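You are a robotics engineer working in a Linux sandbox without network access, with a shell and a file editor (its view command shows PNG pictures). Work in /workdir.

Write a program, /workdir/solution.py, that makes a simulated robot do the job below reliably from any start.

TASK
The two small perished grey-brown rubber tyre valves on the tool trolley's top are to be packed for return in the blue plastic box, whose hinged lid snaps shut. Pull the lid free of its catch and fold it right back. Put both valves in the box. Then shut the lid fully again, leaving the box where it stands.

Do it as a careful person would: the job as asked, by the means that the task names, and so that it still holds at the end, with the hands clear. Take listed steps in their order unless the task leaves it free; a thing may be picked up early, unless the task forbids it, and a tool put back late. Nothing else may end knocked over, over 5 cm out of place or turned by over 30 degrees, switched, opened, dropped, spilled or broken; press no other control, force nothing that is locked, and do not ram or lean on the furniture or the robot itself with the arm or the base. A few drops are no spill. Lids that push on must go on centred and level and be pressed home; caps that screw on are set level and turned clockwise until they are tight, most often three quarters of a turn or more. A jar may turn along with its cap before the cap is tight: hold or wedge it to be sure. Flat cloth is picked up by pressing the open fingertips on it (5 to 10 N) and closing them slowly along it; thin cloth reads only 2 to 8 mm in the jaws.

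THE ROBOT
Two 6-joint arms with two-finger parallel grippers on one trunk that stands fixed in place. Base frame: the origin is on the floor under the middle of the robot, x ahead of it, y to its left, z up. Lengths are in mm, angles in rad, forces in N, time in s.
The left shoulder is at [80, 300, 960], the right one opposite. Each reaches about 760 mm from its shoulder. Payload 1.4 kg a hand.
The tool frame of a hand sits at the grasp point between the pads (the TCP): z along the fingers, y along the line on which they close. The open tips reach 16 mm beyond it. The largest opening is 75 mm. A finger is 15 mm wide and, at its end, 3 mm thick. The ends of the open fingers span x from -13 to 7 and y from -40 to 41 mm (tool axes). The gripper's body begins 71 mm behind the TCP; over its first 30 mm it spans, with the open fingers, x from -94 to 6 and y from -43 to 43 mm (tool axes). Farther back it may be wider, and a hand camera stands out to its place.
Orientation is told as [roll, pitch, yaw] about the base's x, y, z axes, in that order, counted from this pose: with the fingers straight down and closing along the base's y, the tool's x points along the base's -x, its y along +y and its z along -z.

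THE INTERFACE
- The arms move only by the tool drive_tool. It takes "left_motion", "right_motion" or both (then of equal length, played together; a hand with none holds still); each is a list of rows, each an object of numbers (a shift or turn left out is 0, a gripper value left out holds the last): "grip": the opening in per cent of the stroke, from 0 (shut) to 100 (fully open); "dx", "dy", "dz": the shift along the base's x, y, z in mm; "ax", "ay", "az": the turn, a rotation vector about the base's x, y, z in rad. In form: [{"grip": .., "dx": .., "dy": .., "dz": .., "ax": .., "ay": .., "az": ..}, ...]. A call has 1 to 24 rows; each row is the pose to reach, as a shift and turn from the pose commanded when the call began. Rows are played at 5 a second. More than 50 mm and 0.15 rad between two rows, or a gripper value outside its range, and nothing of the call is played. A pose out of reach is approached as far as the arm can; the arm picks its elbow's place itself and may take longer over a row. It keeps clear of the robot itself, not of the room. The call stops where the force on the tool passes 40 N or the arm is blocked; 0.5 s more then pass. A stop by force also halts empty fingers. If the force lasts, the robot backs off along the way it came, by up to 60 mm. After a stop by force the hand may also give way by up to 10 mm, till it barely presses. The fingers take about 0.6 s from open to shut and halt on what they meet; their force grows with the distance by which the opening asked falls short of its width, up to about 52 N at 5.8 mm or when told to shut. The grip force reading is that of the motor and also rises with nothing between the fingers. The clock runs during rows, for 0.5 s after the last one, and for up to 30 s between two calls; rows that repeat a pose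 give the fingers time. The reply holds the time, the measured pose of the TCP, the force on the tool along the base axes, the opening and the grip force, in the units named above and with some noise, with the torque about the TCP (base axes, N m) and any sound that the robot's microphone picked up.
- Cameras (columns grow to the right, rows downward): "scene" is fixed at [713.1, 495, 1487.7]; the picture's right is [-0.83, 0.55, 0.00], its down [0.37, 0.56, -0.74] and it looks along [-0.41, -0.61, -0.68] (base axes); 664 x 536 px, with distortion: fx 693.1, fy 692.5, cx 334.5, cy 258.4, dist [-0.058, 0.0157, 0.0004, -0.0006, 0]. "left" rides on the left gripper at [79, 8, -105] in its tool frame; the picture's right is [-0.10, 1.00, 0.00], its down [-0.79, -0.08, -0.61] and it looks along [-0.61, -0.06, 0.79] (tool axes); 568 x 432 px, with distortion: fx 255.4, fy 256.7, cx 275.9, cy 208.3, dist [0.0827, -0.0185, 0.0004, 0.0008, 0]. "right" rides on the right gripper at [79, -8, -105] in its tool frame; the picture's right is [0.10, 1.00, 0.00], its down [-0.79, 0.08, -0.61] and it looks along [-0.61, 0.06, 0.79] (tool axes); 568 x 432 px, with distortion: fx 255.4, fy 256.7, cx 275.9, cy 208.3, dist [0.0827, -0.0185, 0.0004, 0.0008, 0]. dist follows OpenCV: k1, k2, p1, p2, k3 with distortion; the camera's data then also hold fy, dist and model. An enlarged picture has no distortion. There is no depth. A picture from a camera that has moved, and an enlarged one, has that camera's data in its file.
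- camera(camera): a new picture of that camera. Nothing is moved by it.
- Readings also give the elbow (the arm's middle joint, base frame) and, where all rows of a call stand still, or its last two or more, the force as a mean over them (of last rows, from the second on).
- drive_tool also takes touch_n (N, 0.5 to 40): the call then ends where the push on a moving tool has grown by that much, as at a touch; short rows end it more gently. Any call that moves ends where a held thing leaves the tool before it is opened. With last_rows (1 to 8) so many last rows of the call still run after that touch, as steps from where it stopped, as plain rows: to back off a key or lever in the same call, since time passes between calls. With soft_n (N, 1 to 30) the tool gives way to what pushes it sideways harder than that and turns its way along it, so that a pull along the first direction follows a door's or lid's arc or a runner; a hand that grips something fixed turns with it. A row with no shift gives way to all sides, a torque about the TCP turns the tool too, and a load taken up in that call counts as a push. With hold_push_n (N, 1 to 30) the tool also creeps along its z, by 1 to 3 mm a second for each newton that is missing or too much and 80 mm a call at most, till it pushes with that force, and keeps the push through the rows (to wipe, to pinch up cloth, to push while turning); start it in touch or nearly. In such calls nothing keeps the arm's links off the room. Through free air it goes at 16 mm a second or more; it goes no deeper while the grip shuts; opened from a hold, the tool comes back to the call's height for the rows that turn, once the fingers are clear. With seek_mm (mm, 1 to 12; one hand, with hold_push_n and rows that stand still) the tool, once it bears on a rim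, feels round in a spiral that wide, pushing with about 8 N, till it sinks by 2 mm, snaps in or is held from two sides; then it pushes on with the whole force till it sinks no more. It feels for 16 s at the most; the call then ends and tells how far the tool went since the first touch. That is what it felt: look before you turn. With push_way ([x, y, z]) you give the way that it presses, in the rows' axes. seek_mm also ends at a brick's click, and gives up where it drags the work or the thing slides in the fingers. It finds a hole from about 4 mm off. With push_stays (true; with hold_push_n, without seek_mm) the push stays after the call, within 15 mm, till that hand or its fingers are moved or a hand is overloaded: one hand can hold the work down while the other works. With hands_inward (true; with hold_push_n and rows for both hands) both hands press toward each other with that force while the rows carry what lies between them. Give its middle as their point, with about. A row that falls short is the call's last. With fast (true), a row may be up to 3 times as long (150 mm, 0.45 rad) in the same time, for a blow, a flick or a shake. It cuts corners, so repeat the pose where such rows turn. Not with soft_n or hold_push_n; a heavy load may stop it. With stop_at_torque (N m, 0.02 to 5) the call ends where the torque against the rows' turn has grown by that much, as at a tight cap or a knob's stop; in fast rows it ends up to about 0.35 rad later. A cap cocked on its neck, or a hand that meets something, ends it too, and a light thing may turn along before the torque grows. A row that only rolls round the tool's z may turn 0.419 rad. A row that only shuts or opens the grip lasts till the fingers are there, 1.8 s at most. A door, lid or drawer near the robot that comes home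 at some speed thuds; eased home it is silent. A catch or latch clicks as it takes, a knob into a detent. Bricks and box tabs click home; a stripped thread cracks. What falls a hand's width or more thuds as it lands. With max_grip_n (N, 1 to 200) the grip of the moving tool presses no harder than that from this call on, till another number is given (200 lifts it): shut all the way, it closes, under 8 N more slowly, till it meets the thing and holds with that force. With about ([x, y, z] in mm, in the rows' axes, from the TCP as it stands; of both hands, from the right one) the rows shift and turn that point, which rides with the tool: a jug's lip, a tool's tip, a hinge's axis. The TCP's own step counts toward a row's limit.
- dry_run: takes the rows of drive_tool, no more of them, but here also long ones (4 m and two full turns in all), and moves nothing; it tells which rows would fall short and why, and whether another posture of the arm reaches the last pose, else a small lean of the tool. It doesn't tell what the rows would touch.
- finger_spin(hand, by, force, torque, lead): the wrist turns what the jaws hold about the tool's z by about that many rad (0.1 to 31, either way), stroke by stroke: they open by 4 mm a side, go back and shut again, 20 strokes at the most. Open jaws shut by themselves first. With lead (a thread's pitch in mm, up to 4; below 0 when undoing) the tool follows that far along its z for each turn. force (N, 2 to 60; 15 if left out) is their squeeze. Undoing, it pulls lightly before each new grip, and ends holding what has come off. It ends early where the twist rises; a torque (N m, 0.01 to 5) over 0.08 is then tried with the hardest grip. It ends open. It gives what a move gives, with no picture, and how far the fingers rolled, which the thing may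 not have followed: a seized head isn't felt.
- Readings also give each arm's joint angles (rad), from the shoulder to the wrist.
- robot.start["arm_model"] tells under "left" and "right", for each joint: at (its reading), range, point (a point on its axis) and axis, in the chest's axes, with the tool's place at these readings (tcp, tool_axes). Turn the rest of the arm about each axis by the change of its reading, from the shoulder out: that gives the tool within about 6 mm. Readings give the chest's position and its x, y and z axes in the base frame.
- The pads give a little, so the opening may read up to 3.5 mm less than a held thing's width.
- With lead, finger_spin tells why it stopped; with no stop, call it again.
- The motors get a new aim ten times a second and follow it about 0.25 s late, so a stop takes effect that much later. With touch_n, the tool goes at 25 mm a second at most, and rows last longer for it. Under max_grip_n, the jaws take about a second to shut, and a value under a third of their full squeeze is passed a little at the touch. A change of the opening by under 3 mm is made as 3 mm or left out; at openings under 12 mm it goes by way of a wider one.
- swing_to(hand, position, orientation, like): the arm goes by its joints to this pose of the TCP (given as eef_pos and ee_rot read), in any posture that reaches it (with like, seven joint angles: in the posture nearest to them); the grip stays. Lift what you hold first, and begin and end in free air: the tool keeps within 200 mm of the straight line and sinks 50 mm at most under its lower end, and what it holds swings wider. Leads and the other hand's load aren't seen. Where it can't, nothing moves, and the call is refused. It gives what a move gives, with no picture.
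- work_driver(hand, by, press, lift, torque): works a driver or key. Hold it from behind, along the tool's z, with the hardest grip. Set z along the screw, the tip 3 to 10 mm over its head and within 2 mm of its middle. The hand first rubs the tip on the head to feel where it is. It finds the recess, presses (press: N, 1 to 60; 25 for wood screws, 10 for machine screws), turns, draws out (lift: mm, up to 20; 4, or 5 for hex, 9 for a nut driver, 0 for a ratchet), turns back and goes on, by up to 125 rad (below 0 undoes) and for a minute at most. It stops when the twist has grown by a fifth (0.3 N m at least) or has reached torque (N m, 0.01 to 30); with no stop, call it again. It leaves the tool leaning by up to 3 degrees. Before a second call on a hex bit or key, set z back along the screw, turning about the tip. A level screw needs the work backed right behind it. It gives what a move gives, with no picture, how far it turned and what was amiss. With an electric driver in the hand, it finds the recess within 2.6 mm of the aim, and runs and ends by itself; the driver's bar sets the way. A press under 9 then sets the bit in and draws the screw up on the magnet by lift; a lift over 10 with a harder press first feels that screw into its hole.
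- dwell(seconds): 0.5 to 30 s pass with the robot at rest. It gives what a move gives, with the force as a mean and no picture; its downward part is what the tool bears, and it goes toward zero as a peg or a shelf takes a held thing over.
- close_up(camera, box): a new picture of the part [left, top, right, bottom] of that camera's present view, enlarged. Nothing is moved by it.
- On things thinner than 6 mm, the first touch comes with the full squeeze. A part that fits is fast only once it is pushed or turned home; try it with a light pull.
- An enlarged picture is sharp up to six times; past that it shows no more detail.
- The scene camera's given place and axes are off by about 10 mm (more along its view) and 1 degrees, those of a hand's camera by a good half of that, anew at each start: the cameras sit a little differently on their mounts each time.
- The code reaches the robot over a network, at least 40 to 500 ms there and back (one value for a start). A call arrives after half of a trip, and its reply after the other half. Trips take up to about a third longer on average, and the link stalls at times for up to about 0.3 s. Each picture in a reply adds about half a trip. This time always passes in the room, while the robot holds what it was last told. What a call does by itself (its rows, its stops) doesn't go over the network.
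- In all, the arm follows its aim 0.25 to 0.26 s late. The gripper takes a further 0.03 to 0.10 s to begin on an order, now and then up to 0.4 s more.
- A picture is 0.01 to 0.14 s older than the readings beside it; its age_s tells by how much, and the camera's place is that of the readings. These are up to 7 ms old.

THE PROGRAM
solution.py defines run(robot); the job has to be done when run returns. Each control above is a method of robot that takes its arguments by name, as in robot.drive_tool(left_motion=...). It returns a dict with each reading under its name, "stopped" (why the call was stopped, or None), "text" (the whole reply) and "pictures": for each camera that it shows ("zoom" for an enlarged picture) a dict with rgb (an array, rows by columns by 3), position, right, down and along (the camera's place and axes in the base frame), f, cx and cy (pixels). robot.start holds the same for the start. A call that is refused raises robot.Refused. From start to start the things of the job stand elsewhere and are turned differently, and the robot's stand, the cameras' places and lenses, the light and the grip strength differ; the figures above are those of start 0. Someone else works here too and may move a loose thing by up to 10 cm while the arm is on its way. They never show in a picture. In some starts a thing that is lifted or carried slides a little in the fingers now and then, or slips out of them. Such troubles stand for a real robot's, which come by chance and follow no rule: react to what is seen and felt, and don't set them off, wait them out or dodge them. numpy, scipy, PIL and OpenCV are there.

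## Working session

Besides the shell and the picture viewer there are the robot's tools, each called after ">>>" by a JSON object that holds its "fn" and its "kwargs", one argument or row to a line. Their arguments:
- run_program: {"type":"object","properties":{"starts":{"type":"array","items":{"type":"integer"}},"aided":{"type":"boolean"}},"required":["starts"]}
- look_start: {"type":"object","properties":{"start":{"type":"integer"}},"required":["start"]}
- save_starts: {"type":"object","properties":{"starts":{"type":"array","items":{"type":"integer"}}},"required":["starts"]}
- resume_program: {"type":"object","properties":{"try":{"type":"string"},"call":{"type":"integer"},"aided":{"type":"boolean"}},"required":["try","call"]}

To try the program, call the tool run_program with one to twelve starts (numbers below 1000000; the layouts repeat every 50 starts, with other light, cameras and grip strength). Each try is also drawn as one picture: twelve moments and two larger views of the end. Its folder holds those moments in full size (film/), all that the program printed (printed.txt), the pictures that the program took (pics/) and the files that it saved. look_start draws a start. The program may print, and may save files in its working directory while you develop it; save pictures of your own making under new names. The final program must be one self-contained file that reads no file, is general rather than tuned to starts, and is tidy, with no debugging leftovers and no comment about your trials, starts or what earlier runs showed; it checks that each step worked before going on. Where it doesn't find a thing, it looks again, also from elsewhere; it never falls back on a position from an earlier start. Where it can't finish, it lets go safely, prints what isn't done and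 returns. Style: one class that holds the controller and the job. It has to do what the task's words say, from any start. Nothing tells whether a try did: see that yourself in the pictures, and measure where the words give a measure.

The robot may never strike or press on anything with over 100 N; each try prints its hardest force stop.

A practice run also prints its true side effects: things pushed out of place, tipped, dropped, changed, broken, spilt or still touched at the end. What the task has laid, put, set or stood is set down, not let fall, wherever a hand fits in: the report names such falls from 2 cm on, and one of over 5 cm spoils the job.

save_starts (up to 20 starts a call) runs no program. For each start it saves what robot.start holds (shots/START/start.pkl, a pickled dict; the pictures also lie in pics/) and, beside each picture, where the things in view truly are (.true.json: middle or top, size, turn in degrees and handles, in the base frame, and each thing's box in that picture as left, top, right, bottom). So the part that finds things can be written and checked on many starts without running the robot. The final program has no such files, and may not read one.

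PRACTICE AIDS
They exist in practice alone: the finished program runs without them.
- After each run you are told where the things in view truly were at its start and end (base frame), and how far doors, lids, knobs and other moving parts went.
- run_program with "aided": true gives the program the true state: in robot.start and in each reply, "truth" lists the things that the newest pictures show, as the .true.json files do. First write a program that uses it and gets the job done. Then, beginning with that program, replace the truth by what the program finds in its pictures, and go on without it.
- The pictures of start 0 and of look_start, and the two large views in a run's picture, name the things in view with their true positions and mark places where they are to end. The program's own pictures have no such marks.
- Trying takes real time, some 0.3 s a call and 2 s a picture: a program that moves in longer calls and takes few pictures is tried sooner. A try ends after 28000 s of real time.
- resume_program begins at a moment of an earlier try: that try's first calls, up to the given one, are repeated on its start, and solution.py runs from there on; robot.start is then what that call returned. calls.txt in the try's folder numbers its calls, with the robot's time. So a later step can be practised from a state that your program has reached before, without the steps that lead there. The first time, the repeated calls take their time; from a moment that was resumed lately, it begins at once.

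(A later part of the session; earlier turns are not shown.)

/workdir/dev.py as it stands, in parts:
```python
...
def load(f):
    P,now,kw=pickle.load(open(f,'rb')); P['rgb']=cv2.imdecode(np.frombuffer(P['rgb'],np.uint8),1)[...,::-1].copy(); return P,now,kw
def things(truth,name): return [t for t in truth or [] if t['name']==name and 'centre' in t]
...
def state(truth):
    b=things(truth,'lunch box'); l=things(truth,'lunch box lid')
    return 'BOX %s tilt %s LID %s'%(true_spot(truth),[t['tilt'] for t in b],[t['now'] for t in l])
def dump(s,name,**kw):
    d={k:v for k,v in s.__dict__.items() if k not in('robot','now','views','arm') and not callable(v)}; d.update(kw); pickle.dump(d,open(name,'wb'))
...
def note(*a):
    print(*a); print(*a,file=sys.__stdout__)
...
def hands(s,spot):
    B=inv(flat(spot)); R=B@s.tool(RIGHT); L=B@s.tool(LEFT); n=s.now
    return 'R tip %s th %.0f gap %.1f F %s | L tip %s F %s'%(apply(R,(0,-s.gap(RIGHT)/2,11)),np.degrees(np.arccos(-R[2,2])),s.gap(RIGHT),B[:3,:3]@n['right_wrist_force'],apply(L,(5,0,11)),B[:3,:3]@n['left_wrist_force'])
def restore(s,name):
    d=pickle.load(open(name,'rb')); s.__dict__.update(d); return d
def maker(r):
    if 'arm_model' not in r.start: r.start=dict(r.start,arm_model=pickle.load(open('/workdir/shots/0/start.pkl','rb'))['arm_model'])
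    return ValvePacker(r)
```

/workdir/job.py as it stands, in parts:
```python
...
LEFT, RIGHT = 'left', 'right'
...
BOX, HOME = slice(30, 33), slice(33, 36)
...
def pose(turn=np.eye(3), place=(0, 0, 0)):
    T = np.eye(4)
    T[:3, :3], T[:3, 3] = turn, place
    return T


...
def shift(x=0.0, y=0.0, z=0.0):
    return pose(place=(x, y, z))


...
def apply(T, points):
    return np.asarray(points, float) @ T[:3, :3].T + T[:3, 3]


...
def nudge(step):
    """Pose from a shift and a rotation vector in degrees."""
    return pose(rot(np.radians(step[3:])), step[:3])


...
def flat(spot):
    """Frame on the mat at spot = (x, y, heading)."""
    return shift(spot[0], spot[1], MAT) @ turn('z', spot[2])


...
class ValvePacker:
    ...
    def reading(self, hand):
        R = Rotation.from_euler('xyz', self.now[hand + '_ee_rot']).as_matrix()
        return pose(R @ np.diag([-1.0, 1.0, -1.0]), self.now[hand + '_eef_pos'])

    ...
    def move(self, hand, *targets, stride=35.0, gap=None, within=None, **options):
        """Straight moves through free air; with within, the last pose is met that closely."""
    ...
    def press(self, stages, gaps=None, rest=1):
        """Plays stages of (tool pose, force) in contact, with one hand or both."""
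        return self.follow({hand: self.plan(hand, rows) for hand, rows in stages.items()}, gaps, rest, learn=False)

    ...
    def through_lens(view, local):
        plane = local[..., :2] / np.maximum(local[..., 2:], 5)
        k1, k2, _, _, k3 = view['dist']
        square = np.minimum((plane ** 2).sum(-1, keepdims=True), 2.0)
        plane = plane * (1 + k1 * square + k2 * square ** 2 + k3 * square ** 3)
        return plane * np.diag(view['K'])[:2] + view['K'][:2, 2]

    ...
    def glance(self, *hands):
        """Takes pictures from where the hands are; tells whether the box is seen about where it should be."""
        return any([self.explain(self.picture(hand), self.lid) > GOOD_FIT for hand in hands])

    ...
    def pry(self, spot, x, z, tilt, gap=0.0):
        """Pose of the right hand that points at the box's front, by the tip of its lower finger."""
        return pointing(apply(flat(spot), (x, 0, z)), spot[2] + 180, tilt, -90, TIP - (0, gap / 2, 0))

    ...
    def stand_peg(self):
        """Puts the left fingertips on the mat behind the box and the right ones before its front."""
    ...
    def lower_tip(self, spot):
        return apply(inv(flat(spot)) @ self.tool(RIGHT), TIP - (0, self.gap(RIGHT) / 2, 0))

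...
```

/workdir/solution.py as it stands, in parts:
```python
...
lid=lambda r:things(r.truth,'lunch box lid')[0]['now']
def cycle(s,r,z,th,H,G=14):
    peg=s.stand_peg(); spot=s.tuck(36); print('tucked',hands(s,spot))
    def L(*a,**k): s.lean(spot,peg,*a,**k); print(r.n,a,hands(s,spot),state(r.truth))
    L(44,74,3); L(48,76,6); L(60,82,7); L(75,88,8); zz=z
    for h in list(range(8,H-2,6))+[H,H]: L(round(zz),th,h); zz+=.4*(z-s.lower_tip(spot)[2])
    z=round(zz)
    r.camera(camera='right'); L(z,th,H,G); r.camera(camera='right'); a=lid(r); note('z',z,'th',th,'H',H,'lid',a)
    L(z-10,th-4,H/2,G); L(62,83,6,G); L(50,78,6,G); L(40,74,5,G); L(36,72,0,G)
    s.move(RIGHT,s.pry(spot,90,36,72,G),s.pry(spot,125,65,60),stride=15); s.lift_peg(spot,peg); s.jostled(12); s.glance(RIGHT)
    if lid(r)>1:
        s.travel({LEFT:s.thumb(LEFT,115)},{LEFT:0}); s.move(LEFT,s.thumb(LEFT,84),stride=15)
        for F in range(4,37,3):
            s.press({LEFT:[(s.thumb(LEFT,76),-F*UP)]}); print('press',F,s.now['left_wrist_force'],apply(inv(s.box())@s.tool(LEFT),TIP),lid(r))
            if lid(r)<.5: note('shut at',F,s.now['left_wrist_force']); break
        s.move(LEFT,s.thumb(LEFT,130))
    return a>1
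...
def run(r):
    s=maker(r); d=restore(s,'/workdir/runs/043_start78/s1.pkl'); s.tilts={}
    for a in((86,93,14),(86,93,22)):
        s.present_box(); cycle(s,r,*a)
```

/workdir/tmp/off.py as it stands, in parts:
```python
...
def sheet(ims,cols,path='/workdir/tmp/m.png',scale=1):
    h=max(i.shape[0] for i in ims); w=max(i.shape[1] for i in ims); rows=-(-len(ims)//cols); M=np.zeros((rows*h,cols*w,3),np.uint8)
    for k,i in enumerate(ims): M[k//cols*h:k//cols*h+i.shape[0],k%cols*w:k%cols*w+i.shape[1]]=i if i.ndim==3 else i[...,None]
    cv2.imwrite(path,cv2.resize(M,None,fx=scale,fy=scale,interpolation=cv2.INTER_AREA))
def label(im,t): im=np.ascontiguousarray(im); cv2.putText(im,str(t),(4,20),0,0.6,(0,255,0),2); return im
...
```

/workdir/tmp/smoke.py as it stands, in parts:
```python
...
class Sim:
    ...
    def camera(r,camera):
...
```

```bash
cd /workdir; cat src/30_survey.py src/40_carry.py
```

```text
    # ------------------------------------------------------------------ the trolley's top

    def box(self):
        return flat(self.state[BOX])

    def against_mat(self, view):
        """Each pixel's colour, in logarithms, relative to the mat around the box, and the pixels
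        where the box or a hand is in the way."""
        colour = np.log(cv2.GaussianBlur(view['rgb'].astype(np.float32), (0, 0), 1.0) + 12)
        blocked = view['hidden'] | (ndimage.distance_transform_edt(~self.box_pixels(view, self.box(), self.lid)) < 7)
        ring = apply(self.box(), np.vstack([outline(-width, 0, 12) for width in (15, 30, 45, 60)]))
        ring = ring[self.sample(view, ring, blocked) == 0]
        if len(ring) < 10:
            return colour, np.ones_like(blocked)
        u, v = self.project(view, ring).round().astype(int).T
        return colour - np.median(colour[v, u], axis=0), blocked

    def chart(self):
        """Maps the distances to flat things, the rim among them, and to bulky ones."""
        cells = np.dstack([GRID, np.full(GRID.shape[:2], MAT)])
        seen = coloured = uneven = 0
        for view in self.views:
            colour, blocked = self.against_mat(view)
            light = colour.mean(2)
            odd = (light > 0.55) | (norm(colour - light[..., None], axis=2) > 0.14)
            rough = odd | (light < -0.65) | (np.hypot(*np.gradient(light)) > 0.05)
            weight = (self.sample(view, cells, blocked) == 0) / norm(cells - self.eye(view)[:3, 3], axis=2) ** 4
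            seen += weight
            coloured += weight * (self.sample(view, cells, ndimage.binary_closing(odd, iterations=2)) > 0.5)
            uneven += weight * (self.sample(view, cells, rough) > 0.5)
        beside = beside_box(apply(inv(self.box()), cells))
        labels, _ = ndimage.label((uneven >= 0.5 * seen) & (beside > 4) & ((seen > 0) | (beside > 70)))
        labels, _ = ndimage.label(ndimage.binary_opening((np.bincount(labels.ravel()) < 10)[labels] | (labels == 0), iterations=2))
        free = labels == labels.flat[beside.argmin()]
        inside = ndimage.binary_dilation(hull_of(ndimage.binary_opening(free, iterations=5)), iterations=7)
        cores = ndimage.distance_transform_edt((coloured > 0.65 * seen) & inside) * CELL > 21
        self.off_low = ndimage.distance_transform_edt(free) * CELL
        self.off_tall = ndimage.distance_transform_edt(~cores) * CELL - 23 if cores.any() else np.full(free.shape, 1e3)

    @staticmethod
    def on_map(layer, points):
        cells = (points[..., :2] - GRID[0, 0]) / CELL
        return ndimage.map_coordinates(layer, np.moveaxis(cells, -1, 0), order=1, mode='nearest')

    def clearance(self, T, gap=0.0, fingers=True, box=True):
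        """The least distance of a hand from the mat and the things on it."""
        points = apply(T, np.vstack([fill(part) for part in hand_parts(gap)[0 if fingers else 2:]]))
        height = points[:, 2] - MAT
        distances = [height, np.maximum(self.on_map(self.off_low, points), height - LOW),
                     np.maximum(self.on_map(self.off_tall, points), height - TALL)]
        if box and self.lid is not None:
            base = apply(inv(self.box()), points)
            cover, wall = apply(inv(swing_of(self.lid)), base), beside_box(base)
            distances += [np.maximum(abs(wall) if self.lid > 90 else wall, height - 44),
                          np.maximum(beside_box(cover), abs(cover[:, 2] - 60) - 16)]
        return np.min(distances)

    def travel(self, targets, gaps=None):
        """Moves by the joints, with the arm raised on the way as far as the things require."""
        plans = {}
        for hand, T in targets.items():
            start, (end, _) = self.joints(hand), self.solve(hand, T, self.state, margin=0.03)
            gap, routes = max(self.gap(hand), (gaps or {}).get(hand, 0)), []
            for lift in (0, 0.12, 0.25, 0.4):
                up = np.array([0, -lift, 0, 0, 0, 0])
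                corners = [start, start + up, end + up, end] if lift else [start, end]
                route = np.vstack([self.joint_line(hand, a, b) for a, b in zip(corners, corners[1:])])
                room = [self.clearance(self.chain(hand, joints, self.state)[0], gap) for joints in (start, *route)]
                routes.append((min(min(room) - min(room[0], room[-1], 40) + 3, 0), -lift, route))
                if routes[-1][0] == 0:
                    break
            plans[hand] = [(joints, np.zeros(6)) for joints in max(routes, key=lambda r: r[:2])[2]]
        return self.follow(plans, gaps, rest=1)

    def park(self, *hands):
        places = {LEFT: ((300, 380, 1010), 15), RIGHT: ((260, -270, 1020), 10)}
        return self.travel({hand: pointing(*places[hand], 8) for hand in hands})

    # ------------------------------------------------------------------ finding the box

    def wake(self):
        """Lifts the hands clear of the trolley and finds how their cameras sit."""
        views = {hand: [self.view_from(hand, self.now['pictures'][hand])] for hand in self.arm}
        for roll in (0, 55):
            targets = {hand: pointing((320, side * 300, 1000), 0, 8, side * roll) for hand, side in ((LEFT, 1), (RIGHT, -1))}
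            self.follow({hand: self.plan(hand, self.line(self.tool(hand), T)) for hand, T in targets.items()},
                        {LEFT: 75, RIGHT: 75}, rest=1)
            for hand in self.arm:
                views[hand].append(self.picture(hand))
        for hand in self.arm:
            self.seat_camera(views[hand])

    def look(self, hand, target, distance=340.0, roll=0.0, tilt=0):
        """Takes a picture of a place from as steeply above as the arm allows."""
        bearing = heading(np.subtract(target, self.arm[hand]['points'][0]))
        point = np.array([79, 0, -105]) + distance * np.array([-0.34, 0, 0.94])
        for tilt in range(tilt, 76, 4):
            T = pointing(target, bearing, tilt, roll, point)
            if self.clearance(T) > (45 if self.lid is not None else 130) and self.reaches(hand, T, 0.08):
                self.travel({hand: T}, {hand: 0})
                break
        return self.picture(hand)

    def blue_patches(self, view):
        """Middle and heading of each blue patch that could be the box or a part of it."""
        size = np.array(view['hidden'].shape)
        places = self.on_plane(view, np.argwhere(np.ones(size))[:, ::-1], 60).reshape(*size, 3)[..., :2]
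        in_reach = (abs(places - (540, 50)) < (260, 420)).all(2) & ~view['hidden']
        labels, _ = ndimage.label(ndimage.binary_opening(self.blue(view, in_reach)[0] & in_reach, np.ones((7, 7))))
        sizes, patches = np.bincount(labels.ravel()), []
        for label in np.argsort(-sizes[1:])[:3] + 1:
            middle, sides, angle = cv2.minAreaRect(places[labels == label].astype(np.float32))
            if 45 < min(sides) and max(sides) < 400:
                patches.append(np.array([*middle, angle + 90 * (sides[0] > sides[1])]))
        return patches

    def suppose(self, spot, doubt):
        """Takes the box to be at a spot, whatever was known of it before."""
        self.state[BOX] = spot
        self.spread[BOX], self.spread[:, BOX] = 0, 0
        self.spread[BOX, BOX] = np.diag(np.square(doubt))

    def recognise(self, view, lid=0.0, headings=None):
        """Tries the box on each blue patch of a view; keeps the best fit if it is a good one."""
        kept, trials = (self.state.copy(), self.spread.copy()), []
        for patch in self.blue_patches(view):
            for facing in headings or (patch[2], patch[2] + 90):
                self.state, self.spread = kept[0].copy(), kept[1].copy()
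                self.suppose((*patch[:2], facing), (50, 50, 20))
                trials.append((self.explain(view, lid), self.state, self.spread))
        quality, *best = max(trials, key=lambda trial: trial[0], default=(0,))
        self.state, self.spread = best if quality > GOOD_FIT else kept
        return quality > GOOD_FIT

    def search_box(self):
        for hand, place in ((LEFT, (480, 170)), (LEFT, (480, 20)), (LEFT, (620, 230)), (RIGHT, (420, -100))):
            self.park(OTHER[hand])
            view = self.look(hand, (*place, MAT + 40), 400)
            if self.recognise(view):
                return view
            for patch in self.blue_patches(view):
                view = self.look(hand, (*patch[:2], MAT + 40), 380)
                if self.recognise(view):
                    return view
        raise Failed('the blue box was not found')

    def face_front(self):
        """Fits all views with either long side as the front and keeps the better; returns its lead."""
        kept, trials = (self.state, self.spread), []
        for flip in (0, 180):
            self.state, self.spread = kept[0].copy(), kept[1].copy()
            self.suppose(kept[0][BOX] + (0, 0, flip), (15, 15, 6))
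            for view in self.views:
                self.explain(view)
            trials.append((sum(view['close'] for view in self.views), self.state, self.spread))
        trials.sort(key=lambda trial: trial[0])
        _, self.state, self.spread = trials[1]
        return trials[1][0] - trials[0][0]

    def survey(self):
        """Finds the box, which way it faces and what else is on the trolley, and calibrates the arms on it."""
        self.lid, self.views = None, []
        self.views.append(self.search_box())
        self.lid, middle = 0.0, apply(self.box(), (0, 0, 40))
        self.park(RIGHT)
        self.views += [self.look(LEFT, middle, 340, roll) for roll in (-95, -45, 20, 80)]
        for roll, tilt in ((45, 28), (-45, 28), (-95, 28), (95, 28), (None, None)):
            before = self.state, self.spread
            if self.face_front() > 0.3 or roll is None:
                break
            self.state, self.spread = before
            self.views.append(self.look(LEFT, middle, 300, roll, tilt))
        self.views += [self.look(LEFT, (480, -130, MAT), 450, roll) for roll in (0, -60)]
        self.chart()
        self.park(LEFT)
        for roll in (-70, 0, 50):
            self.views.append(self.look(RIGHT, middle, 340, roll))
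            self.explain(self.views[-1])
        self.chart()

    def glance(self, *hands):
        """Takes pictures from where the hands are; tells whether the box is seen about where it should be."""
        return any([self.explain(self.picture(hand), self.lid) > GOOD_FIT for hand in hands])

    def lid_seen(self, view, angles):
        """Takes the lid to be at the one of some angles that fits a view best; tells whether any fits."""
        fits = [(self.explain(view, angle, learn=False) > GOOD_FIT) * (1 + view['close']) for angle in angles]
        if max(fits):
            self.lid = angles[np.argmax(fits)]
            self.explain(view, self.lid)
        return max(fits) > 0

    def jostled(self, doubt):
        """Allows for the box to have been pushed by about a distance."""
        self.spread[BOX, BOX] += np.diag([doubt, doubt, doubt / 3]) ** 2

    def locate(self):
        """Finds the box again after it may have moved."""
        for hand, roll in ((LEFT, 0), (LEFT, -70), (RIGHT, 0), (LEFT, 60)):
            self.park(OTHER[hand])
            view = self.look(hand, apply(self.box(), (0, 0, 40)), 380, roll)
            if self.explain(view, self.lid) > GOOD_FIT or self.recognise(view, self.lid, [self.state[BOX][2]]):
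                return
        raise Failed('the box is no longer to be seen')

    def note_home(self):
        """Keeps the box's spot as it is before the first touch, with what it owes to the arms' errors."""
        if not self.touched:
            self.touched, self.state[HOME] = True, self.state[BOX]
            self.spread[HOME] = self.spread[BOX]
            self.spread[:, HOME] = self.spread[:, BOX]

    # ------------------------------------------------------------------ sliding the box

    def least_tilt(self, hand, place):
        """How far the fingers have to point outward for their tips to reach a place."""
        foot = self.arm[hand]['points'][0]
        key = int(norm(place[:2] - foot[:2]) // 10 + 1) * 10, int(place[2] // 20 + 1) * 20
        if key not in self.tilts:
            at = (foot[0] + key[0], foot[1], key[1])
            self.tilts[key] = next((tilt for tilt in range(-24, 90, 3) if all(
                self.reaches(hand, pointing(at, 0, tilt, roll)) for roll in (0, 90))), 120)
        return self.tilts[key]

    def within_reach(self, hand, T, point=TIP):
        """The pose, tipped outward about a point of the fingers as far as the arm needs it."""
        place = apply(T, point)
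        outward = turn('z', heading(place - self.arm[hand]['points'][0]))
        direction = outward[:3, :3].T @ T[:3, 2]
        lack = self.least_tilt(hand, place) + 4 - np.degrees(np.arctan2(direction[0], -direction[2]))
        return shift(*place) @ outward @ turn('y', -max(lack, 0)) @ inv(outward) @ shift(*-place) @ T

    def prong(self, hand, spot, hold, away=0.0, up=0.0):
        """Pose of a hand whose shut fingers touch a wall of the box, and the wall's normal. A hold
        names the left hand's wall by its heading, and how far off their middles the walls are touched."""
        side, along = hold
        sign, frame = 1 if hand == LEFT else -1, flat(spot) @ turn('z', side)
        depth, length = (107, 32) if side % 180 else (73, 62)
        place, normal = apply(frame, (sign * (depth + away), along * length, 48 + up)), sign * frame[:3, 0]
        T = self.within_reach(hand, pointing(place, heading(normal) + 180, 20, sign * 90))
        slope = np.radians(20) + np.arcsin(T[:3, 2] @ normal)
        return shift(*normal * 20 * np.tan(max(slope, 0))) @ T, normal

    def can_squeeze(self, spot, hold):
        for hand in self.arm:
            (T, normal), hover = self.prong(hand, spot, hold), self.prong(hand, spot, hold, 22, 45)[0]
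            if T[:3, 2] @ normal > 0.25 or self.clearance(T, box=False) < 10:
                return False
            if not (self.reaches(hand, T, 0.04) and self.reaches(hand, hover, 0.02)):
                return False
        return True

    def box_room(self, spot):
        """How far the box would be from the things and the rim."""
        return self.on_map(self.off_low, apply(flat(spot), outline(0, 0) * 0.8)).min() - 18

    @staticmethod
    def way(start, end):
        steps = int(np.ceil(max(norm(end[:2] - start[:2]) / 14, abs(end[2] - start[2]) / 6)))
        return list(np.linspace(start, end, steps + 1)[1:])

    def stroke(self, route):
        """The hold by which the box can be slid farthest along a route, and that part of the route."""
        options = []
        for hold in itertools.product((0, 90, 180, 270), (0, 1)):
            usable = list(itertools.takewhile(lambda spot: self.can_squeeze(spot, hold), route))
            askew = abs(wrap(route[len(usable) // 2][2] + hold[0] - 85))
            options.append((len(usable) * (1 - 0.4 * hold[1]), -askew, hold, usable))
        return max(options, key=lambda option: option[:2])[2:]

    def slide(self, hold, route):
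        """Takes the box between the fingertips of both hands and slides it along a route."""
        def stage(hand, spot, force=0.0, away=0.0, up=0.0):
            T, normal = self.prong(hand, spot, hold, away, up)
            return T, -force * normal

        self.travel({hand: stage(hand, route[0], 0, 22, 60)[0] for hand in self.arm}, {LEFT: 0, RIGHT: 0})
        if not self.glance(LEFT, RIGHT):
            self.locate()
            self.travel({hand: stage(hand, route[0], 0, 22, 60)[0] for hand in self.arm})
        if not near(self.state[BOX], route[0], 14):
            return
        self.note_home()
        rows = {hand: [stage(hand, route[0], 0, *at) for at in ((22, 30), (22, 0), (14, 0), (7, 0))]
                + [stage(hand, route[0], force) for force in (0, 1.5, 3, SQUEEZE)]
                + [stage(hand, spot, SQUEEZE) for spot in route + route[-1:] * 2]
                + [stage(hand, route[-1], force) for force in (3, 1.5, 0)]
                + [stage(hand, route[-1], 0, *at) for at in ((10, 0), (22, 0), (22, 30), (22, 60))] for hand in self.arm}
        self.press(rows)
        self.suppose(route[-1], (12, 12, 8))
        if not self.glance(LEFT, RIGHT):
            self.locate()

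    def bring(self, goal, pivot, tolerance):
        """Slides the box to a spot, turning it where pivot says that there is room for that."""
        for _ in range(9):
            spot = self.state[BOX].copy()
            left_to_turn = wrap(goal[2] - spot[2])
            if near(spot, goal, tolerance):
                return True
            corners = [spot, np.r_[goal[:2], spot[2] + left_to_turn]]
            if abs(left_to_turn) > 15:
                corners[1:1] = np.r_[pivot, spot[2]], np.r_[pivot, spot[2] + left_to_turn]
            route = [spot] + [step for a, b in zip(corners, corners[1:]) for step in self.way(a, b)]
            hold, usable = self.stroke(route)
            if len(usable) < 2:
                break
            self.slide(hold, usable)
        return False
```

```bash
cd /workdir; cat runs/043_start57/solution.py; ls runs | tail -8; cat runs/046_start78/log.txt | cut -c1-230; cd tmp; cat g2.py; CROP=1 python g2.py 046_start78:{20,22,49,51}
```

```text
import sys; sys.path.insert(0,'/workdir')
from dev import *
@logged
def run(r):
    s=ValvePacker(r); trace(s,r,'survey','slide','locate','work_spot','present_box','stand_peg','tuck')
    s.wake(); print('seat',s.state[9:12],s.state[24:27])
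    s.survey(); dump(s,'s0.pkl',call=r.n); s.present_box(); dump(s,'s1.pkl',call=r.n)
    peg=s.stand_peg(); dump(s,'s2.pkl',call=r.n,pegT=peg); Z=36
    spot=s.tuck(Z); print(hands(s,spot))
    def L(*a,**k): s.lean(spot,peg,*a,**k); print(r.n,a,hands(s,spot),state(r.truth))
    for H in(3,6): L(Z,70,H,lift=0)
    for k in (1,2,3): L(Z+9*k,70+4.4*k,8,lift=1.5)
    r.camera(camera='right'); dump(s,'s3.pkl',call=r.n,pegT=peg,spot=spot)
    for H,g in((12,0),(12,20),(22,20),(22,27)):
        L(Z+27,83,H,g)
        if g: r.camera(camera='right')
        if things(r.truth,'lunch box lid')[0]['now']>1: note('open at',H,g); break
    dump(s,'s4.pkl',call=r.n,pegT=peg,spot=spot)
041_start57
042_start57
043_start57
043_start75
043_start78
044_start78
045_start78
046_start78
tucked R tip [64.3 -0.5 37.7] th 71 gap 0.0 F [ 2.2  0.1 -1.3] | L tip [-75.   -9.1  -0.5] F [-2.6  0.5 27.6]
13 (44, 74, 3) R tip [63.9  3.4 44.6] th 74 gap 0.0 F [ 1.7 -0.2  2. ] | L tip [-75.2 -17.8   1.2] F [-1.9 -0.3 24. ] BOX [514. 137. -99.] tilt [1] LID [-0.0]
14 (48, 76, 6) R tip [61.4  3.3 50.2] th 76 gap 0.0 F [ 3.  -0.4  1.9] | L tip [-74.9 -17.7   0.1] F [-2.5 -1.2 26.6] BOX [514. 138. -99.] tilt [4] LID [-0.0]
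15 (60, 82, 7) R tip [55.3  2.6 64.1] th 82 gap 0.0 F [2.7 1.7 1.7] | L tip [-74.5 -17.7  -0.1] F [-2.9 -0.6 26.4] BOX [ 515.  141. -100.] tilt [10] LID [-0.0]
16 (75, 88, 8) R tip [54.4  2.  66.3] th 87 gap 0.0 F [ 6.8 -2.7  2.4] | L tip [-74.8 -16.9   0.9] F [-2.5  1.6 24.1] BOX [ 515.  141. -100.] tilt [11] LID [-0.0]
17 (86, 93, 8) R tip [51.6  2.4 77.7] th 92 gap 0.0 F [ 6.1 -1.6  2.5] | L tip [-74.8 -16.7   0.2] F [-3.4 -5.1 26.1] BOX [ 514.  140. -100.] tilt [17] LID [-0.0]
18 (89, 93, 14) R tip [50.2  1.7 77.8] th 92 gap 0.0 F [ 8.6  1.9 -0.7] | L tip [-73.7 -16.9   1.1] F [-6.2  0.7 23.1] BOX [ 514.  140. -100.] tilt [17] LID [-0.0]
19 (93, 93, 14) R tip [50.   1.7 78. ] th 92 gap 0.0 F [ 8.3  3.7 -2.3] | L tip [-73.6 -17.8   0.5] F [-7.2  2.1 23.3] BOX [ 514.  140. -100.] tilt [17] LID [-0.0]
21 (96, 93, 14, 14) R tip [49.4  1.9 79.2] th 91 gap 13.5 F [ 7.4  5.5 -2.4] | L tip [-74.1 -17.4   0.1] F [-5.1 -2.2 26.1] BOX [515. 141. -99.] tilt [22] LID [0.0]
z 96 th 93 H 14 lid 0.0
23 (86, 89, 7.0, 14) R tip [51.3  2.2 74.1] th 88 gap 13.8 F [ 1.7  4.5 -3. ] | L tip [-75.4 -17.6  -0.4] F [-2.1 -0.8 26.2] BOX [ 514.  141. -100.] tilt [20] LID [0.0]
24 (62, 83, 6, 14) R tip [54.5  1.1 53.4] th 82 gap 14.1 F [ 6.3  1.7 -0.9] | L tip [-75.9 -16.7   0.9] F [-4.   1.8 23.7] BOX [ 515.  142. -100.] tilt [11] LID [0.0]
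25 (50, 78, 6, 14) R tip [55.7  1.  51.6] th 78 gap 14.1 F [ 5.   1.4 -0.5] | L tip [-75.9 -18.    0.4] F [-3.4  1.6 23.5] BOX [515. 142. -99.] tilt [10] LID [-0.0]
26 (40, 74, 5, 14) R tip [56.6  1.7 49.2] th 76 gap 14.1 F [ 8.7 -1.5  1.6] | L tip [-77.2 -16.8   0.2] F [-2.6 -3.1 26.3] BOX [516. 142. -99.] tilt [9] LID [-0.0]
27 (36, 72, 0, 14) R tip [60.6  4.3 35.7] th 72 gap 13.8 F [ 5.2 -1.2  0.8] | L tip [-81.1 -15.4  -0.3] F [-2.3 -0.5 25.4] BOX [517. 143. -99.] tilt [3] LID [0.0]
tucked R tip [65.9  0.4 39.7] th 71 gap 0.0 F [ 4.4 -0.4 -3.1] | L tip [-73.   -6.1  -1.9] F [-3.2  1.  27.5]
41 (44, 74, 3) R tip [63.4  3.3 50.5] th 75 gap 0.0 F [1.2 0.  2.5] | L tip [-73.5  -7.    0. ] F [-3.   1.4 24.8] BOX [519. 149. -98.] tilt [4] LID [-0.0]
42 (48, 76, 6) R tip [60.5  2.4 52.9] th 77 gap 0.0 F [4.7 1.9 2.7] | L tip [-74.6  -4.2  -0. ] F [-2.1 -2.  25.2] BOX [519. 150. -98.] tilt [5] LID [-0.0]
43 (60, 82, 7) R tip [57.   2.8 62.5] th 82 gap 0.0 F [ 5.  -2.   2.8] | L tip [-73.7  -6.8  -0.5] F [-4.6  3.4 22.6] BOX [520. 152. -98.] tilt [10] LID [-0.0]
44 (75, 88, 8) R tip [55.7  2.1 66.8] th 87 gap 0.0 F [ 8.2 -2.7  2.2] | L tip [-74.1  -4.9   0.1] F [-2.6 -3.4 25.1] BOX [519. 152. -98.] tilt [12] LID [-0.0]
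45 (86, 93, 8) R tip [54.2  1.5 75.1] th 91 gap 0.0 F [ 5.7 -0.6  2.4] | L tip [-73.8  -6.9  -0.4] F [-4.2  2.9 22.9] BOX [519. 151. -99.] tilt [16] LID [-0.0]
46 (90, 93, 14) R tip [52.3  1.2 76.5] th 92 gap 0.0 F [ 8.5  3.9 -2. ] | L tip [-72.7  -5.8  -0.6] F [-6.5 -2.1 25.5] BOX [519. 152. -99.] tilt [16] LID [-0.0]
47 (94, 93, 22) R tip [49.1  2.3 81.6] th 91 gap 0.0 F [14.9  3.9 -0.9] | L tip [-71.6  -6.7  -0.2] F [-9.5  1.7 22.6] BOX [520. 152. -97.] tilt [18] LID [-0.0]
48 (96, 93, 22) R tip [47.6  0.7 82.2] th 91 gap 0.0 F [15.8  3.1  0.8] | L tip [-72.5  -6.   -0.6] F [-8.9 -3.  25.5] BOX [520. 153. -98.] tilt [19] LID [-0.0]
50 (97, 93, 22, 14) R tip [46.8  1.9 81.3] th 91 gap 12.6 F [14.   5.6 -0.1] | L tip [-72.7  -6.8  -0. ] F [-10.6   1.8  22.9] BOX [521. 154. -97.] tilt [22] LID [0.1]
z 97 th 93 H 22 lid 0.1
52 (87, 89, 11.0, 14) R tip [48.7  2.  77.7] th 88 gap 13.2 F [ 7.6  3.2 -1.6] | L tip [-75.6  -5.2  -0.2] F [-6.  -6.  24.6] BOX [520. 154. -98.] tilt [21] LID [0.0]
53 (62, 83, 6, 14) R tip [53.1  2.8 57.3] th 82 gap 14.1 F [ 7.   2.3 -2.2] | L tip [-76.4  -6.6  -0.5] F [-5.6  2.3 23.3] BOX [520. 155. -98.] tilt [12] LID [0.0]
54 (50, 78, 6, 14) R tip [54.7  2.  54.8] th 79 gap 14.1 F [ 6.1  2.3 -2. ] | L tip [-76.4  -6.6  -0.5] F [-5.5  1.7 22.8] BOX [520. 155. -98.] tilt [11] LID [0.1]
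55 (40, 74, 5, 14) R tip [56.6  3.  50.6] th 75 gap 14.1 F [ 7.5 -0.3 -0.7] | L tip [-77.   -6.7  -0.6] F [-4.7  1.  23.8] BOX [520. 155. -98.] tilt [10] LID [-0.0]
56 (36, 72, 0, 14) R tip [62.7  3.3 36.3] th 72 gap 13.8 F [ 7.9 -3.8  2.6] | L tip [-78.7  -6.7  -1.8] F [-3.5 -0.1 27.7] BOX [520. 154. -97.] tilt [4] LID [0.0]
from off import *
ims=[]
for a in sys.argv[1:]:
    d,n=a.split(':'); f=glob.glob('../runs/%s/p%03d_*.pkl'%(d,int(n)))[0]; P,now,kw=load(f); im=P['rgb'][...,::-1]
    if os.environ.get('CROP'): im=cv2.resize(im[110:250,220:360],None,fx=3,fy=3,interpolation=cv2.INTER_CUBIC)
    else: im=cv2.resize(im,None,fx=.75,fy=.75,interpolation=cv2.INTER_AREA)
    ims.append(label(im,a[-8:]))
sheet(ims,4)
```

View /workdir/tmp/m.png

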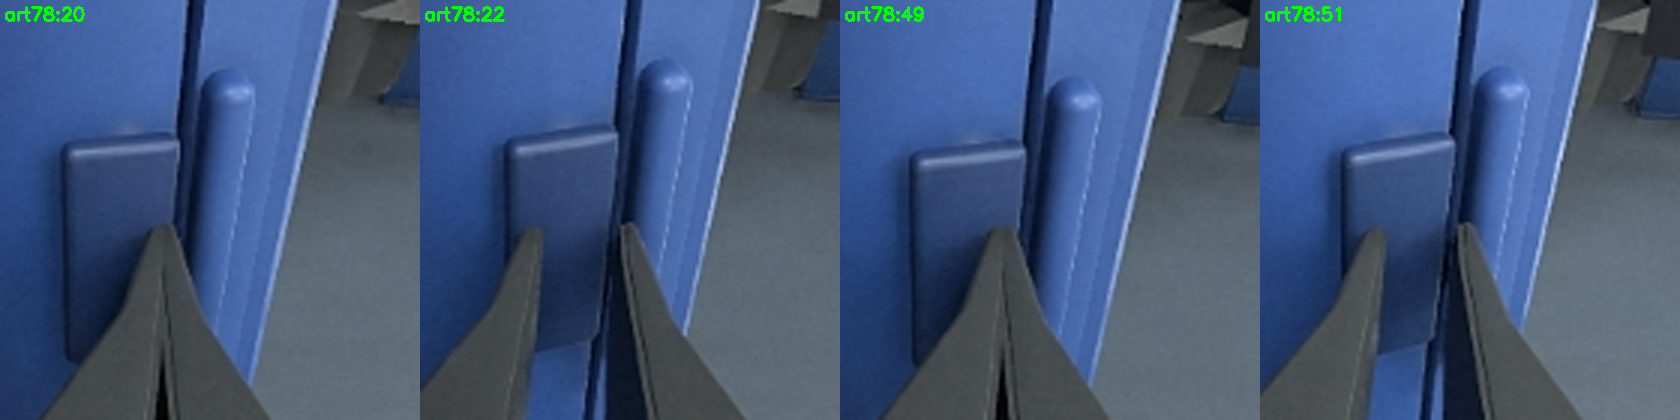

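```bash
cd /workdir; python - <<'E'
s=open('solution.py').read()
s=s.replace("r.camera(camera='right'); L(z,th,H,G); r.camera(camera='right'); a=lid(r); note('z',z,'th',th,'H',H,'lid',a)",
"""r.camera(camera='right')
    for G in (14,18,22,26):
        L(z,th,H,G); r.camera(camera='right'); a=lid(r); note('z',z,'th',th,'H',H,'G',G,'gap',s.gap(RIGHT),'lid',a)
        if a>1.5: break""")
s=s.replace("((86,93,14),(86,93,22))","((86,93,22),)")
open('solution.py','w').write(s)
E
```

```text
(no output)
```

>>> {"fn": "resume_program", "kwargs": {
  "try": "043_start78",
  "call": 58,
  "aided": true
}}

```text
start 78: the program ran to its end; ended at 166 s after 37 calls; force stops 0; side effects: none; picture: runs/047_start78/film.png
truly, at the start (base frame, mm): lunch box lid middle [525.0, 114.0, 837.0], turned to -0.0 degrees (shut 0.0, open 105.0); perished snap-in valve middle [473.0, -150.0, 779.0], turned -133.0 degrees; perished snap-in valve middle [473.0, -199.0, 779.0], turned -172.0 degrees; leak finder bottle middle [470.0, -295.0, 865.0], turned -110.0 degrees; lunch box middle [525.0, 117.0, 791.0], turned 5.0 degrees; paste brush middle [593.0, -123.0, 778.0], turned -98.0 degrees; sockets drawer middle [438.0, -5.0, 676.0], slid to 0.0 (shut 0.0, open 349.0); spanners drawer middle [438.0, -5.0, 601.0], slid to 0.0 (shut 0.0, open 349.0); long tyre lever middle [690.0, -5.0, 777.0], turned -88.0 degrees
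truly, at the end (base frame, mm): lunch box lid middle [514.0, 141.0, 837.0], turned to -0.0 degrees (shut 0.0, open 105.0); perished snap-in valve middle [473.0, -150.0, 779.0], turned -133.0 degrees; perished snap-in valve middle [473.0, -199.0, 779.0], turned -172.0 degrees; lunch box middle [514.0, 143.0, 792.0], turned -9.0 degrees; sockets drawer middle [438.0, -5.0, 676.0], slid to 0.0 (shut 0.0, open 349.0); paste brush middle [593.0, -123.0, 778.0], turned -98.0 degrees; long tyre lever middle [690.0, -5.0, 777.0], turned -88.0 degrees; leak finder bottle middle [470.0, -295.0, 865.0], turned -110.0 degrees; fitting trolley middle [523.0, -5.0, 395.0], turned -90.0 degrees; found parts drawer middle [712.0, 574.0, 1081.0], slid to 0.0 (shut 0.0, open 120.0)
truly, parts that move: lunch box lid turns from 0 (shut) to 105 (open) degrees: -0 at the start, -0 to 0.1 on the way, -0 at the end; sockets drawer slides from 0 (shut) to 349 (open) mm: 0 at the start, 0 to 0 on the way, 0 at the end; spanners drawer slides from 0 (shut) to 349 (open) mm: 0 at the start, 0 to 0 on the way, 0 at the end; found parts drawer slides from 0 (shut) to 120 (open) mm: 0 at the start, 0 to 0 on the way, 0 at the end
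z 98 th 93 H 22 G 14 gap 12.6 lid 0.1
z 98 th 93 H 22 G 18 gap 17.1 lid 0.0
z 98 th 93 H 22 G 22 gap 21.6 lid -0.0
z 98 th 93 H 22 G 26 gap 25.5 lid -0.0
```

```bash
cd /workdir; sed -n 9,18p runs/047_start78/log.txt | cut -c1-200; ls runs/047_start78/*.pkl | tail -6; cd tmp; CROP=1 python g2.py 047_start78:{23,25,27,29}
```

```text
20 (95, 93, 22) R tip [47.1 -0.  79.6] th 91 gap 0.0 F [16.7  4.  -0.1] | L tip [-72.7 -15.5   0.2] F [-10.2   0.4  24.1] BOX [514. 141. -99.] tilt [17] LID [-0.0]
22 (98, 93, 22, 14) R tip [44.4  0.3 83.1] th 91 gap 12.6 F [13.8  6.1 -0.1] | L tip [-73.8 -15.9   0.2] F [-9.7 -0.8 23. ] BOX [514. 143. -99.] tilt [23] LID [0.1]
z 98 th 93 H 22 G 14 gap 12.6 lid 0.1
24 (98, 93, 22, 18) R tip [44.1  0.2 82.3] th 91 gap 17.1 F [20.3  0.4  4. ] | L tip [-74.1 -15.8   0.2] F [-9.1 -0.1 23.7] BOX [514. 143. -99.] tilt [24] LID [0.0]
z 98 th 93 H 22 G 18 gap 17.1 lid 0.0
26 (98, 93, 22, 22) R tip [44.4  0.2 79.8] th 91 gap 21.6 F [16.   4.9  0.9] | L tip [-74.4 -15.7   0.3] F [-10.4  -0.4  24. ] BOX [514. 143. -99.] tilt [23] LID [-0.0]
z 98 th 93 H 22 G 22 gap 21.6 lid -0.0
28 (98, 93, 22, 26) R tip [45.   0.  75.8] th 90 gap 25.5 F [18.3  3.   1.6] | L tip [-74.7 -15.7   0.4] F [-9.7  0.2 22.8] BOX [514. 143. -99.] tilt [21] LID [-0.0]
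z 98 th 93 H 22 G 26 gap 25.5 lid -0.0
30 (88, 89, 11.0, 26) R tip [48.3  2.  68.9] th 87 gap 25.8 F [10.9  2.6 -2. ] | L tip [-76.9 -14.6   1. ] F [-5.3 -3.8 23.4] BOX [514. 143. -99.] tilt [17] LID [-0.0]
runs/047_start78/p021_r.pkl
runs/047_start78/p023_r.pkl
runs/047_start78/p025_r.pkl
runs/047_start78/p027_r.pkl
runs/047_start78/p029_r.pkl
runs/047_start78/p037_r.pkl
```

View /workdir/tmp/m.png

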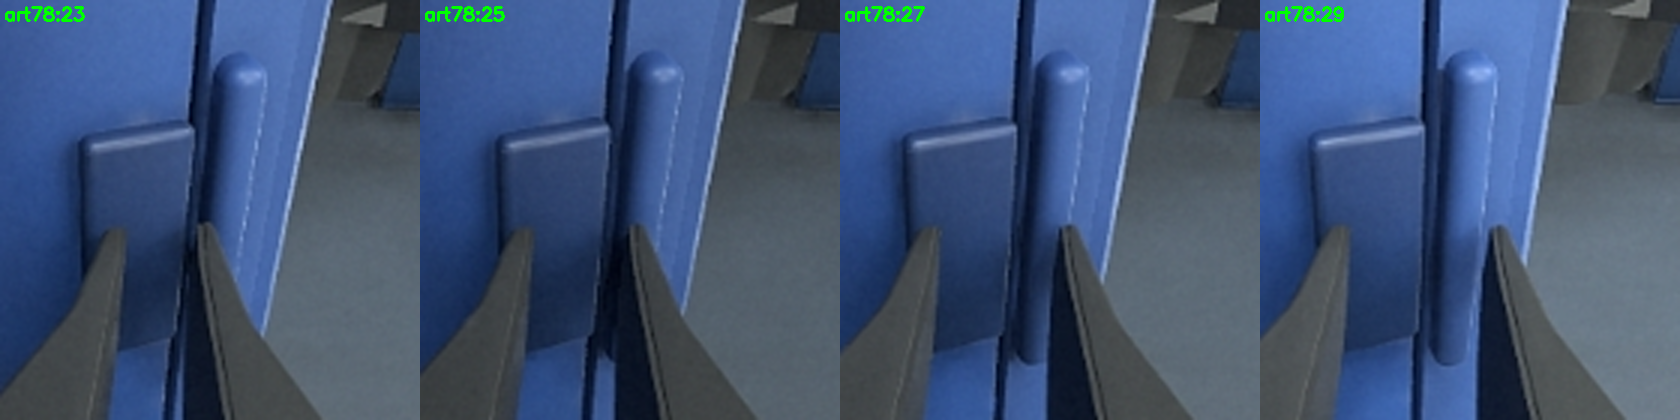

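```bash
cd /workdir/tmp; cat off.py | head -40; cat > g3.py <<'E'
from off import *
ims=[]
for a in sys.argv[1:]:
    d,n=a.split(':'); f=glob.glob('../runs/%s/p%03d_*.pkl'%(d,int(n)))[0]; P,now,kw=load(f); im=P['rgb'][...,::-1]
    x0,y0,K=235,160,6
    im=cv2.resize(im[y0:y0+70,x0:x0+90],None,fx=K,fy=K,interpolation=cv2.INTER_CUBIC)
    s=ValvePacker.__new__(ValvePacker); s.now=now
    hand='right'; R=s.reading(hand); axes=np.c_[P['right'],P['down'],P['along']]; mount=inv(R)@pose(axes,P['position'])
    st=pickle.load(open('../runs/043_start78/s1.pkl','rb'))['state']
    view=dict(K=np.array([[P['f'],0,P['cx']],[0,P['fy'],P['cy']],[0,0,1]]),dist=np.array(P['dist'],float))
    g=now['right_finger_gap']/2
    for sg in(1,-1):
      for z,c in((16,(0,0,255)),(11,(0,255,0)),(6,(0,255,255))):
        p=s.through_lens(view,apply(inv(nudge(st[24:30]*[1,1,1,0,0,0])@mount),[(6,sg*(g+1.5),z)]))[0]
        cv2.circle(im,(int((p[0]-x0+.5)*K),int((p[1]-y0+.5)*K)),2,c,-1)
    ims.append(label(im,a[-8:]))
sheet(ims,3)
E
python g3.py 047_start78:{25,29,37}
```

```text
import sys; sys.path.insert(0,'/workdir')
from dev import *
class Fake:
    Refused=RuntimeError
    def __init__(s,n=0): s.start=pickle.load(open(f'/workdir/shots/{n}/start.pkl','rb'))
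import glob,json,os,time
def start_of(d):
    """robot.start stand-in for a run folder"""
    n=int(d.split('start')[-1])%50; return Fake(n)
def scene_of(f):
    d=os.path.dirname(f); s=ValvePacker(start_of(d)); P,now,kw=load(f); s.now.update(now)
    return s,s.view_from(kw['camera'],P),now
def draw(s,view,B,edge=None,lid=0,k=1):
    im=cv2.resize(view['rgb'][...,::-1],None,fx=k,fy=k,interpolation=cv2.INTER_CUBIC)
    for p in box_parts(lid):
        u=s.project(view,apply(B,p)); h=cv2.convexHull(np.clip((u+.5)*k*16-8,-1e5,1e5).astype(np.int32)); cv2.polylines(im,[h],True,(0,255,255),1,cv2.LINE_AA,4)
    for u in edge if edge is not None else []: cv2.circle(im,tuple(np.round((u+.5)*k-.5).astype(int).tolist()),0,(0,0,255),-1)
    return im
def sheet(ims,cols,path='/workdir/tmp/m.png',scale=1):
    h=max(i.shape[0] for i in ims); w=max(i.shape[1] for i in ims); rows=-(-len(ims)//cols); M=np.zeros((rows*h,cols*w,3),np.uint8)
    for k,i in enumerate(ims): M[k//cols*h:k//cols*h+i.shape[0],k%cols*w:k%cols*w+i.shape[1]]=i if i.ndim==3 else i[...,None]
    cv2.imwrite(path,cv2.resize(M,None,fx=scale,fy=scale,interpolation=cv2.INTER_AREA))
def label(im,t): im=np.ascontiguousarray(im); cv2.putText(im,str(t),(4,20),0,0.6,(0,255,0),2); return im
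def views_of(d,s=None):
    s=s or ValvePacker(start_of(d)); V=[]
    for f in sorted(glob.glob(d+'/p*.pkl')):
        P,now,kw=load(f)
        if kw['camera']=='scene' or 'box' in kw: continue
        s.now.update(now); v=s.view_from(kw['camera'],P); v['truth']=now.get('truth'); v['file']=f; V.append(v)
    return s,V
```

View /workdir/tmp/m.png

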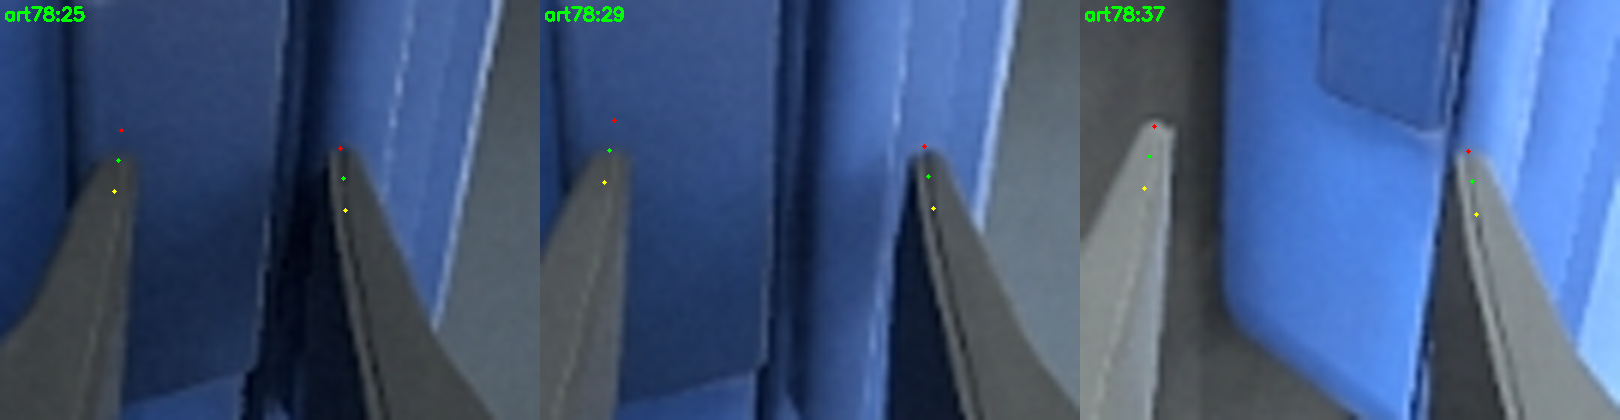

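```bash
cd /workdir; cp solution.py tmp/harness_cycle.py; cat > solution.py <<'E'
import sys; sys.path.insert(0,'/workdir')
from dev import *
lid=lambda r:things(r.truth,'lunch box lid')[0]['now']
@logged
def run(r):
    s=maker(r); d=restore(s,'/workdir/runs/043_start78/s1.pkl'); s.tilts={}
    peg=s.stand_peg(); r.camera(camera='left'); print('left pic',r.n)
    s.move(RIGHT, s.pry(s.state[BOX], 112, 30, 72), s.pry(s.state[BOX], 96, 30, 72), stride=20, gap=0); s.glance(RIGHT)
    spot=s.state[BOX].copy(); front=flat(spot)[:3,0]; side=flat(spot)[:3,1]
    dump(s,'s2.pkl',call=r.n,pegT=peg,spot=spot); print('s2',r.n)
    for y,z in((0,30),(0,30),(-40,30),(0,12),(-45,60),(0,38)):
        P=lambda x:shift(*side*y)@s.pry(spot,x,z,76)
        s.move(RIGHT,P(88),stride=10,within=1.5)
        s.move(RIGHT,P(70),stride=5)
        for H in(6,12):
            s.press({RIGHT:[(P(s.lower_tip(spot)[0]-2),-H*front)]},rest=2); print(r.n,y,z,H,hands(s,spot))
        r.camera(camera='right'); print('pic',r.n,state(r.truth))
        s.move(RIGHT,P(88),stride=10)
E
```

```text
(no output)
```

>>> {"fn": "resume_program", "kwargs": {
  "try": "043_start78",
  "call": 58,
  "aided": true
}}

```text
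start 78: the program ran to its end; ended at 190 s after 53 calls; force stops 0; side effects: fit trolley is still touched; picture: runs/048_start78/film.png
truly, at the start (base frame, mm): lunch box lid middle [525.0, 114.0, 837.0], turned to -0.0 degrees (shut 0.0, open 105.0); perished snap-in valve middle [473.0, -150.0, 779.0], turned -133.0 degrees; perished snap-in valve middle [473.0, -199.0, 779.0], turned -172.0 degrees; leak finder bottle middle [470.0, -295.0, 865.0], turned -110.0 degrees; lunch box middle [525.0, 117.0, 791.0], turned 5.0 degrees; paste brush middle [593.0, -123.0, 778.0], turned -98.0 degrees; sockets drawer middle [438.0, -5.0, 676.0], slid to 0.0 (shut 0.0, open 349.0); spanners drawer middle [438.0, -5.0, 601.0], slid to 0.0 (shut 0.0, open 349.0); long tyre lever middle [690.0, -5.0, 777.0], turned -88.0 degrees
truly, at the end (base frame, mm): lunch box lid middle [518.0, 142.0, 837.0], turned to -0.0 degrees (shut 0.0, open 105.0); perished snap-in valve middle [473.0, -150.0, 779.0], turned -133.0 degrees; perished snap-in valve middle [473.0, -199.0, 779.0], turned -172.0 degrees; lunch box middle [519.0, 145.0, 792.0], turned -12.0 degrees; sockets drawer middle [438.0, -5.0, 676.0], slid to 0.0 (shut 0.0, open 349.0); paste brush middle [593.0, -123.0, 778.0], turned -98.0 degrees; long tyre lever middle [690.0, -5.0, 777.0], turned -88.0 degrees; fitting trolley middle [523.0, -5.0, 395.0], turned -90.0 degrees; leak finder bottle middle [470.0, -295.0, 865.0], turned -110.0 degrees
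truly, parts that move: lunch box lid turns from 0 (shut) to 105 (open) degrees: -0 at the start, -0 to -0 on the way, -0 at the end; sockets drawer slides from 0 (shut) to 349 (open) mm: 0 at the start, 0 to 0 on the way, 0 at the end; spanners drawer slides from 0 (shut) to 349 (open) mm: 0 at the start, 0 to 0 on the way, 0 at the end
```

```bash
cd /workdir; cut -c1-150 runs/048_start78/log.txt; cd tmp; sed -i "s/hand='right';/hand=kw['camera'];/; s/nudge(st\[24:30\]/nudge(st[ARM[hand]][9:]/; s/x0,y0,K=235,160,6/x0,y0,K=(250,165,6) if kw['camera']=='right' else (205,160,3.5)/; s/y0:y0+70,x0:x0+90/y0:y0+int(300\/K),x0:x0+int(400\/K)/; s/sheet(ims,3)/sheet(ims,4)/" g3.py; python g3.py $(grep -o 'pic [0-9]*' ../runs/048_start78/log.txt | awk '{print "048_start78:"$2}')
```

```text
left pic 6
s2 8
11 0 30 6 R tip [62.1 -1.4 32.6] th 77 gap 0.0 F [3.5 0.1 0.3] | L tip [-75.8  -8.2  -0.8] F [-3.3  1.  27.6]
12 0 30 12 R tip [47.7 -3.5 43.5] th 78 gap 0.0 F [ 7.5 -2.4  2.7] | L tip [-85.   -9.9  -1.3] F [-4.5  0.5 28.9]
pic 13 BOX [509. 150. -99.] tilt [5] LID [-0.0]
17 0 30 6 R tip [56.6 -2.7 35.9] th 77 gap 0.0 F [ 2.1 -0.5 -2.3] | L tip [-81.2 -12.2  -1.6] F [-2.7 -0.1 29.1]
18 0 30 12 R tip [42.8  0.8 46.6] th 78 gap 0.0 F [ 9.2 -1.4  3.8] | L tip [-89.4 -12.4  -1.8] F [-5.2 -1.5 28.8]
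pic 19 BOX [513. 155. -99.] tilt [5] LID [-0.0]
26 -40 30 6 R tip [ 56.8 -42.6  38.2] th 77 gap 0.0 F [ 3.5 -2.9  3.3] | L tip [-83.  -13.6  -1.9] F [-2.7  0.1 28.5]
27 -40 30 12 R tip [ 45.9 -39.2  46.3] th 78 gap 0.0 F [10.6 -3.3  4.4] | L tip [-88.8 -14.1  -2. ] F [-4.1 -0.3 29.4]
pic 28 BOX [ 516.  152. -101.] tilt [4] LID [-0.0]
35 0 12 6 R tip [61.8 -0.5 20.7] th 77 gap 0.0 F [3.4 1.  5.7] | L tip [-82.  -14.9  -1.9] F [-2.  -0.3 28.1]
36 0 12 12 R tip [47.5 -2.  21.8] th 78 gap 0.0 F [10.6 -4.   7. ] | L tip [-86.3 -15.3  -2. ] F [-3.4 -0.  29.7]
pic 37 BOX [515. 149. -99.] tilt [0] LID [-0.0]
44 -45 60 6 R tip [ 58.  -50.1  63.3] th 77 gap 0.0 F [-0.3  1.2 -2.5] | L tip [-85.3 -15.6  -1.8] F [-3.5 -0.4 28.3]
45 -45 60 12 R tip [ 41.6 -47.6  77.2] th 79 gap 0.0 F [ 7.2 -2.3  2.3] | L tip [-87.  -15.6  -2. ] F [-4.2 -0.7 28.8]
pic 46 BOX [ 519.  150. -100.] tilt [5] LID [-0.0]
50 0 38 6 R tip [55.8 -6.7 41.5] th 76 gap 0.0 F [ 1.6 -0.6 -1.3] | L tip [-82.9 -15.9  -1.9] F [-3.1  0.7 28.4]
51 0 38 12 R tip [43.6 -1.3 57.2] th 78 gap 0.0 F [10.  -2.1  2.9] | L tip [-86.7 -15.8  -2. ] F [-3.2 -1.  28.3]
pic 52 BOX [524. 151. -99.] tilt [7] LID [-0.0]
```

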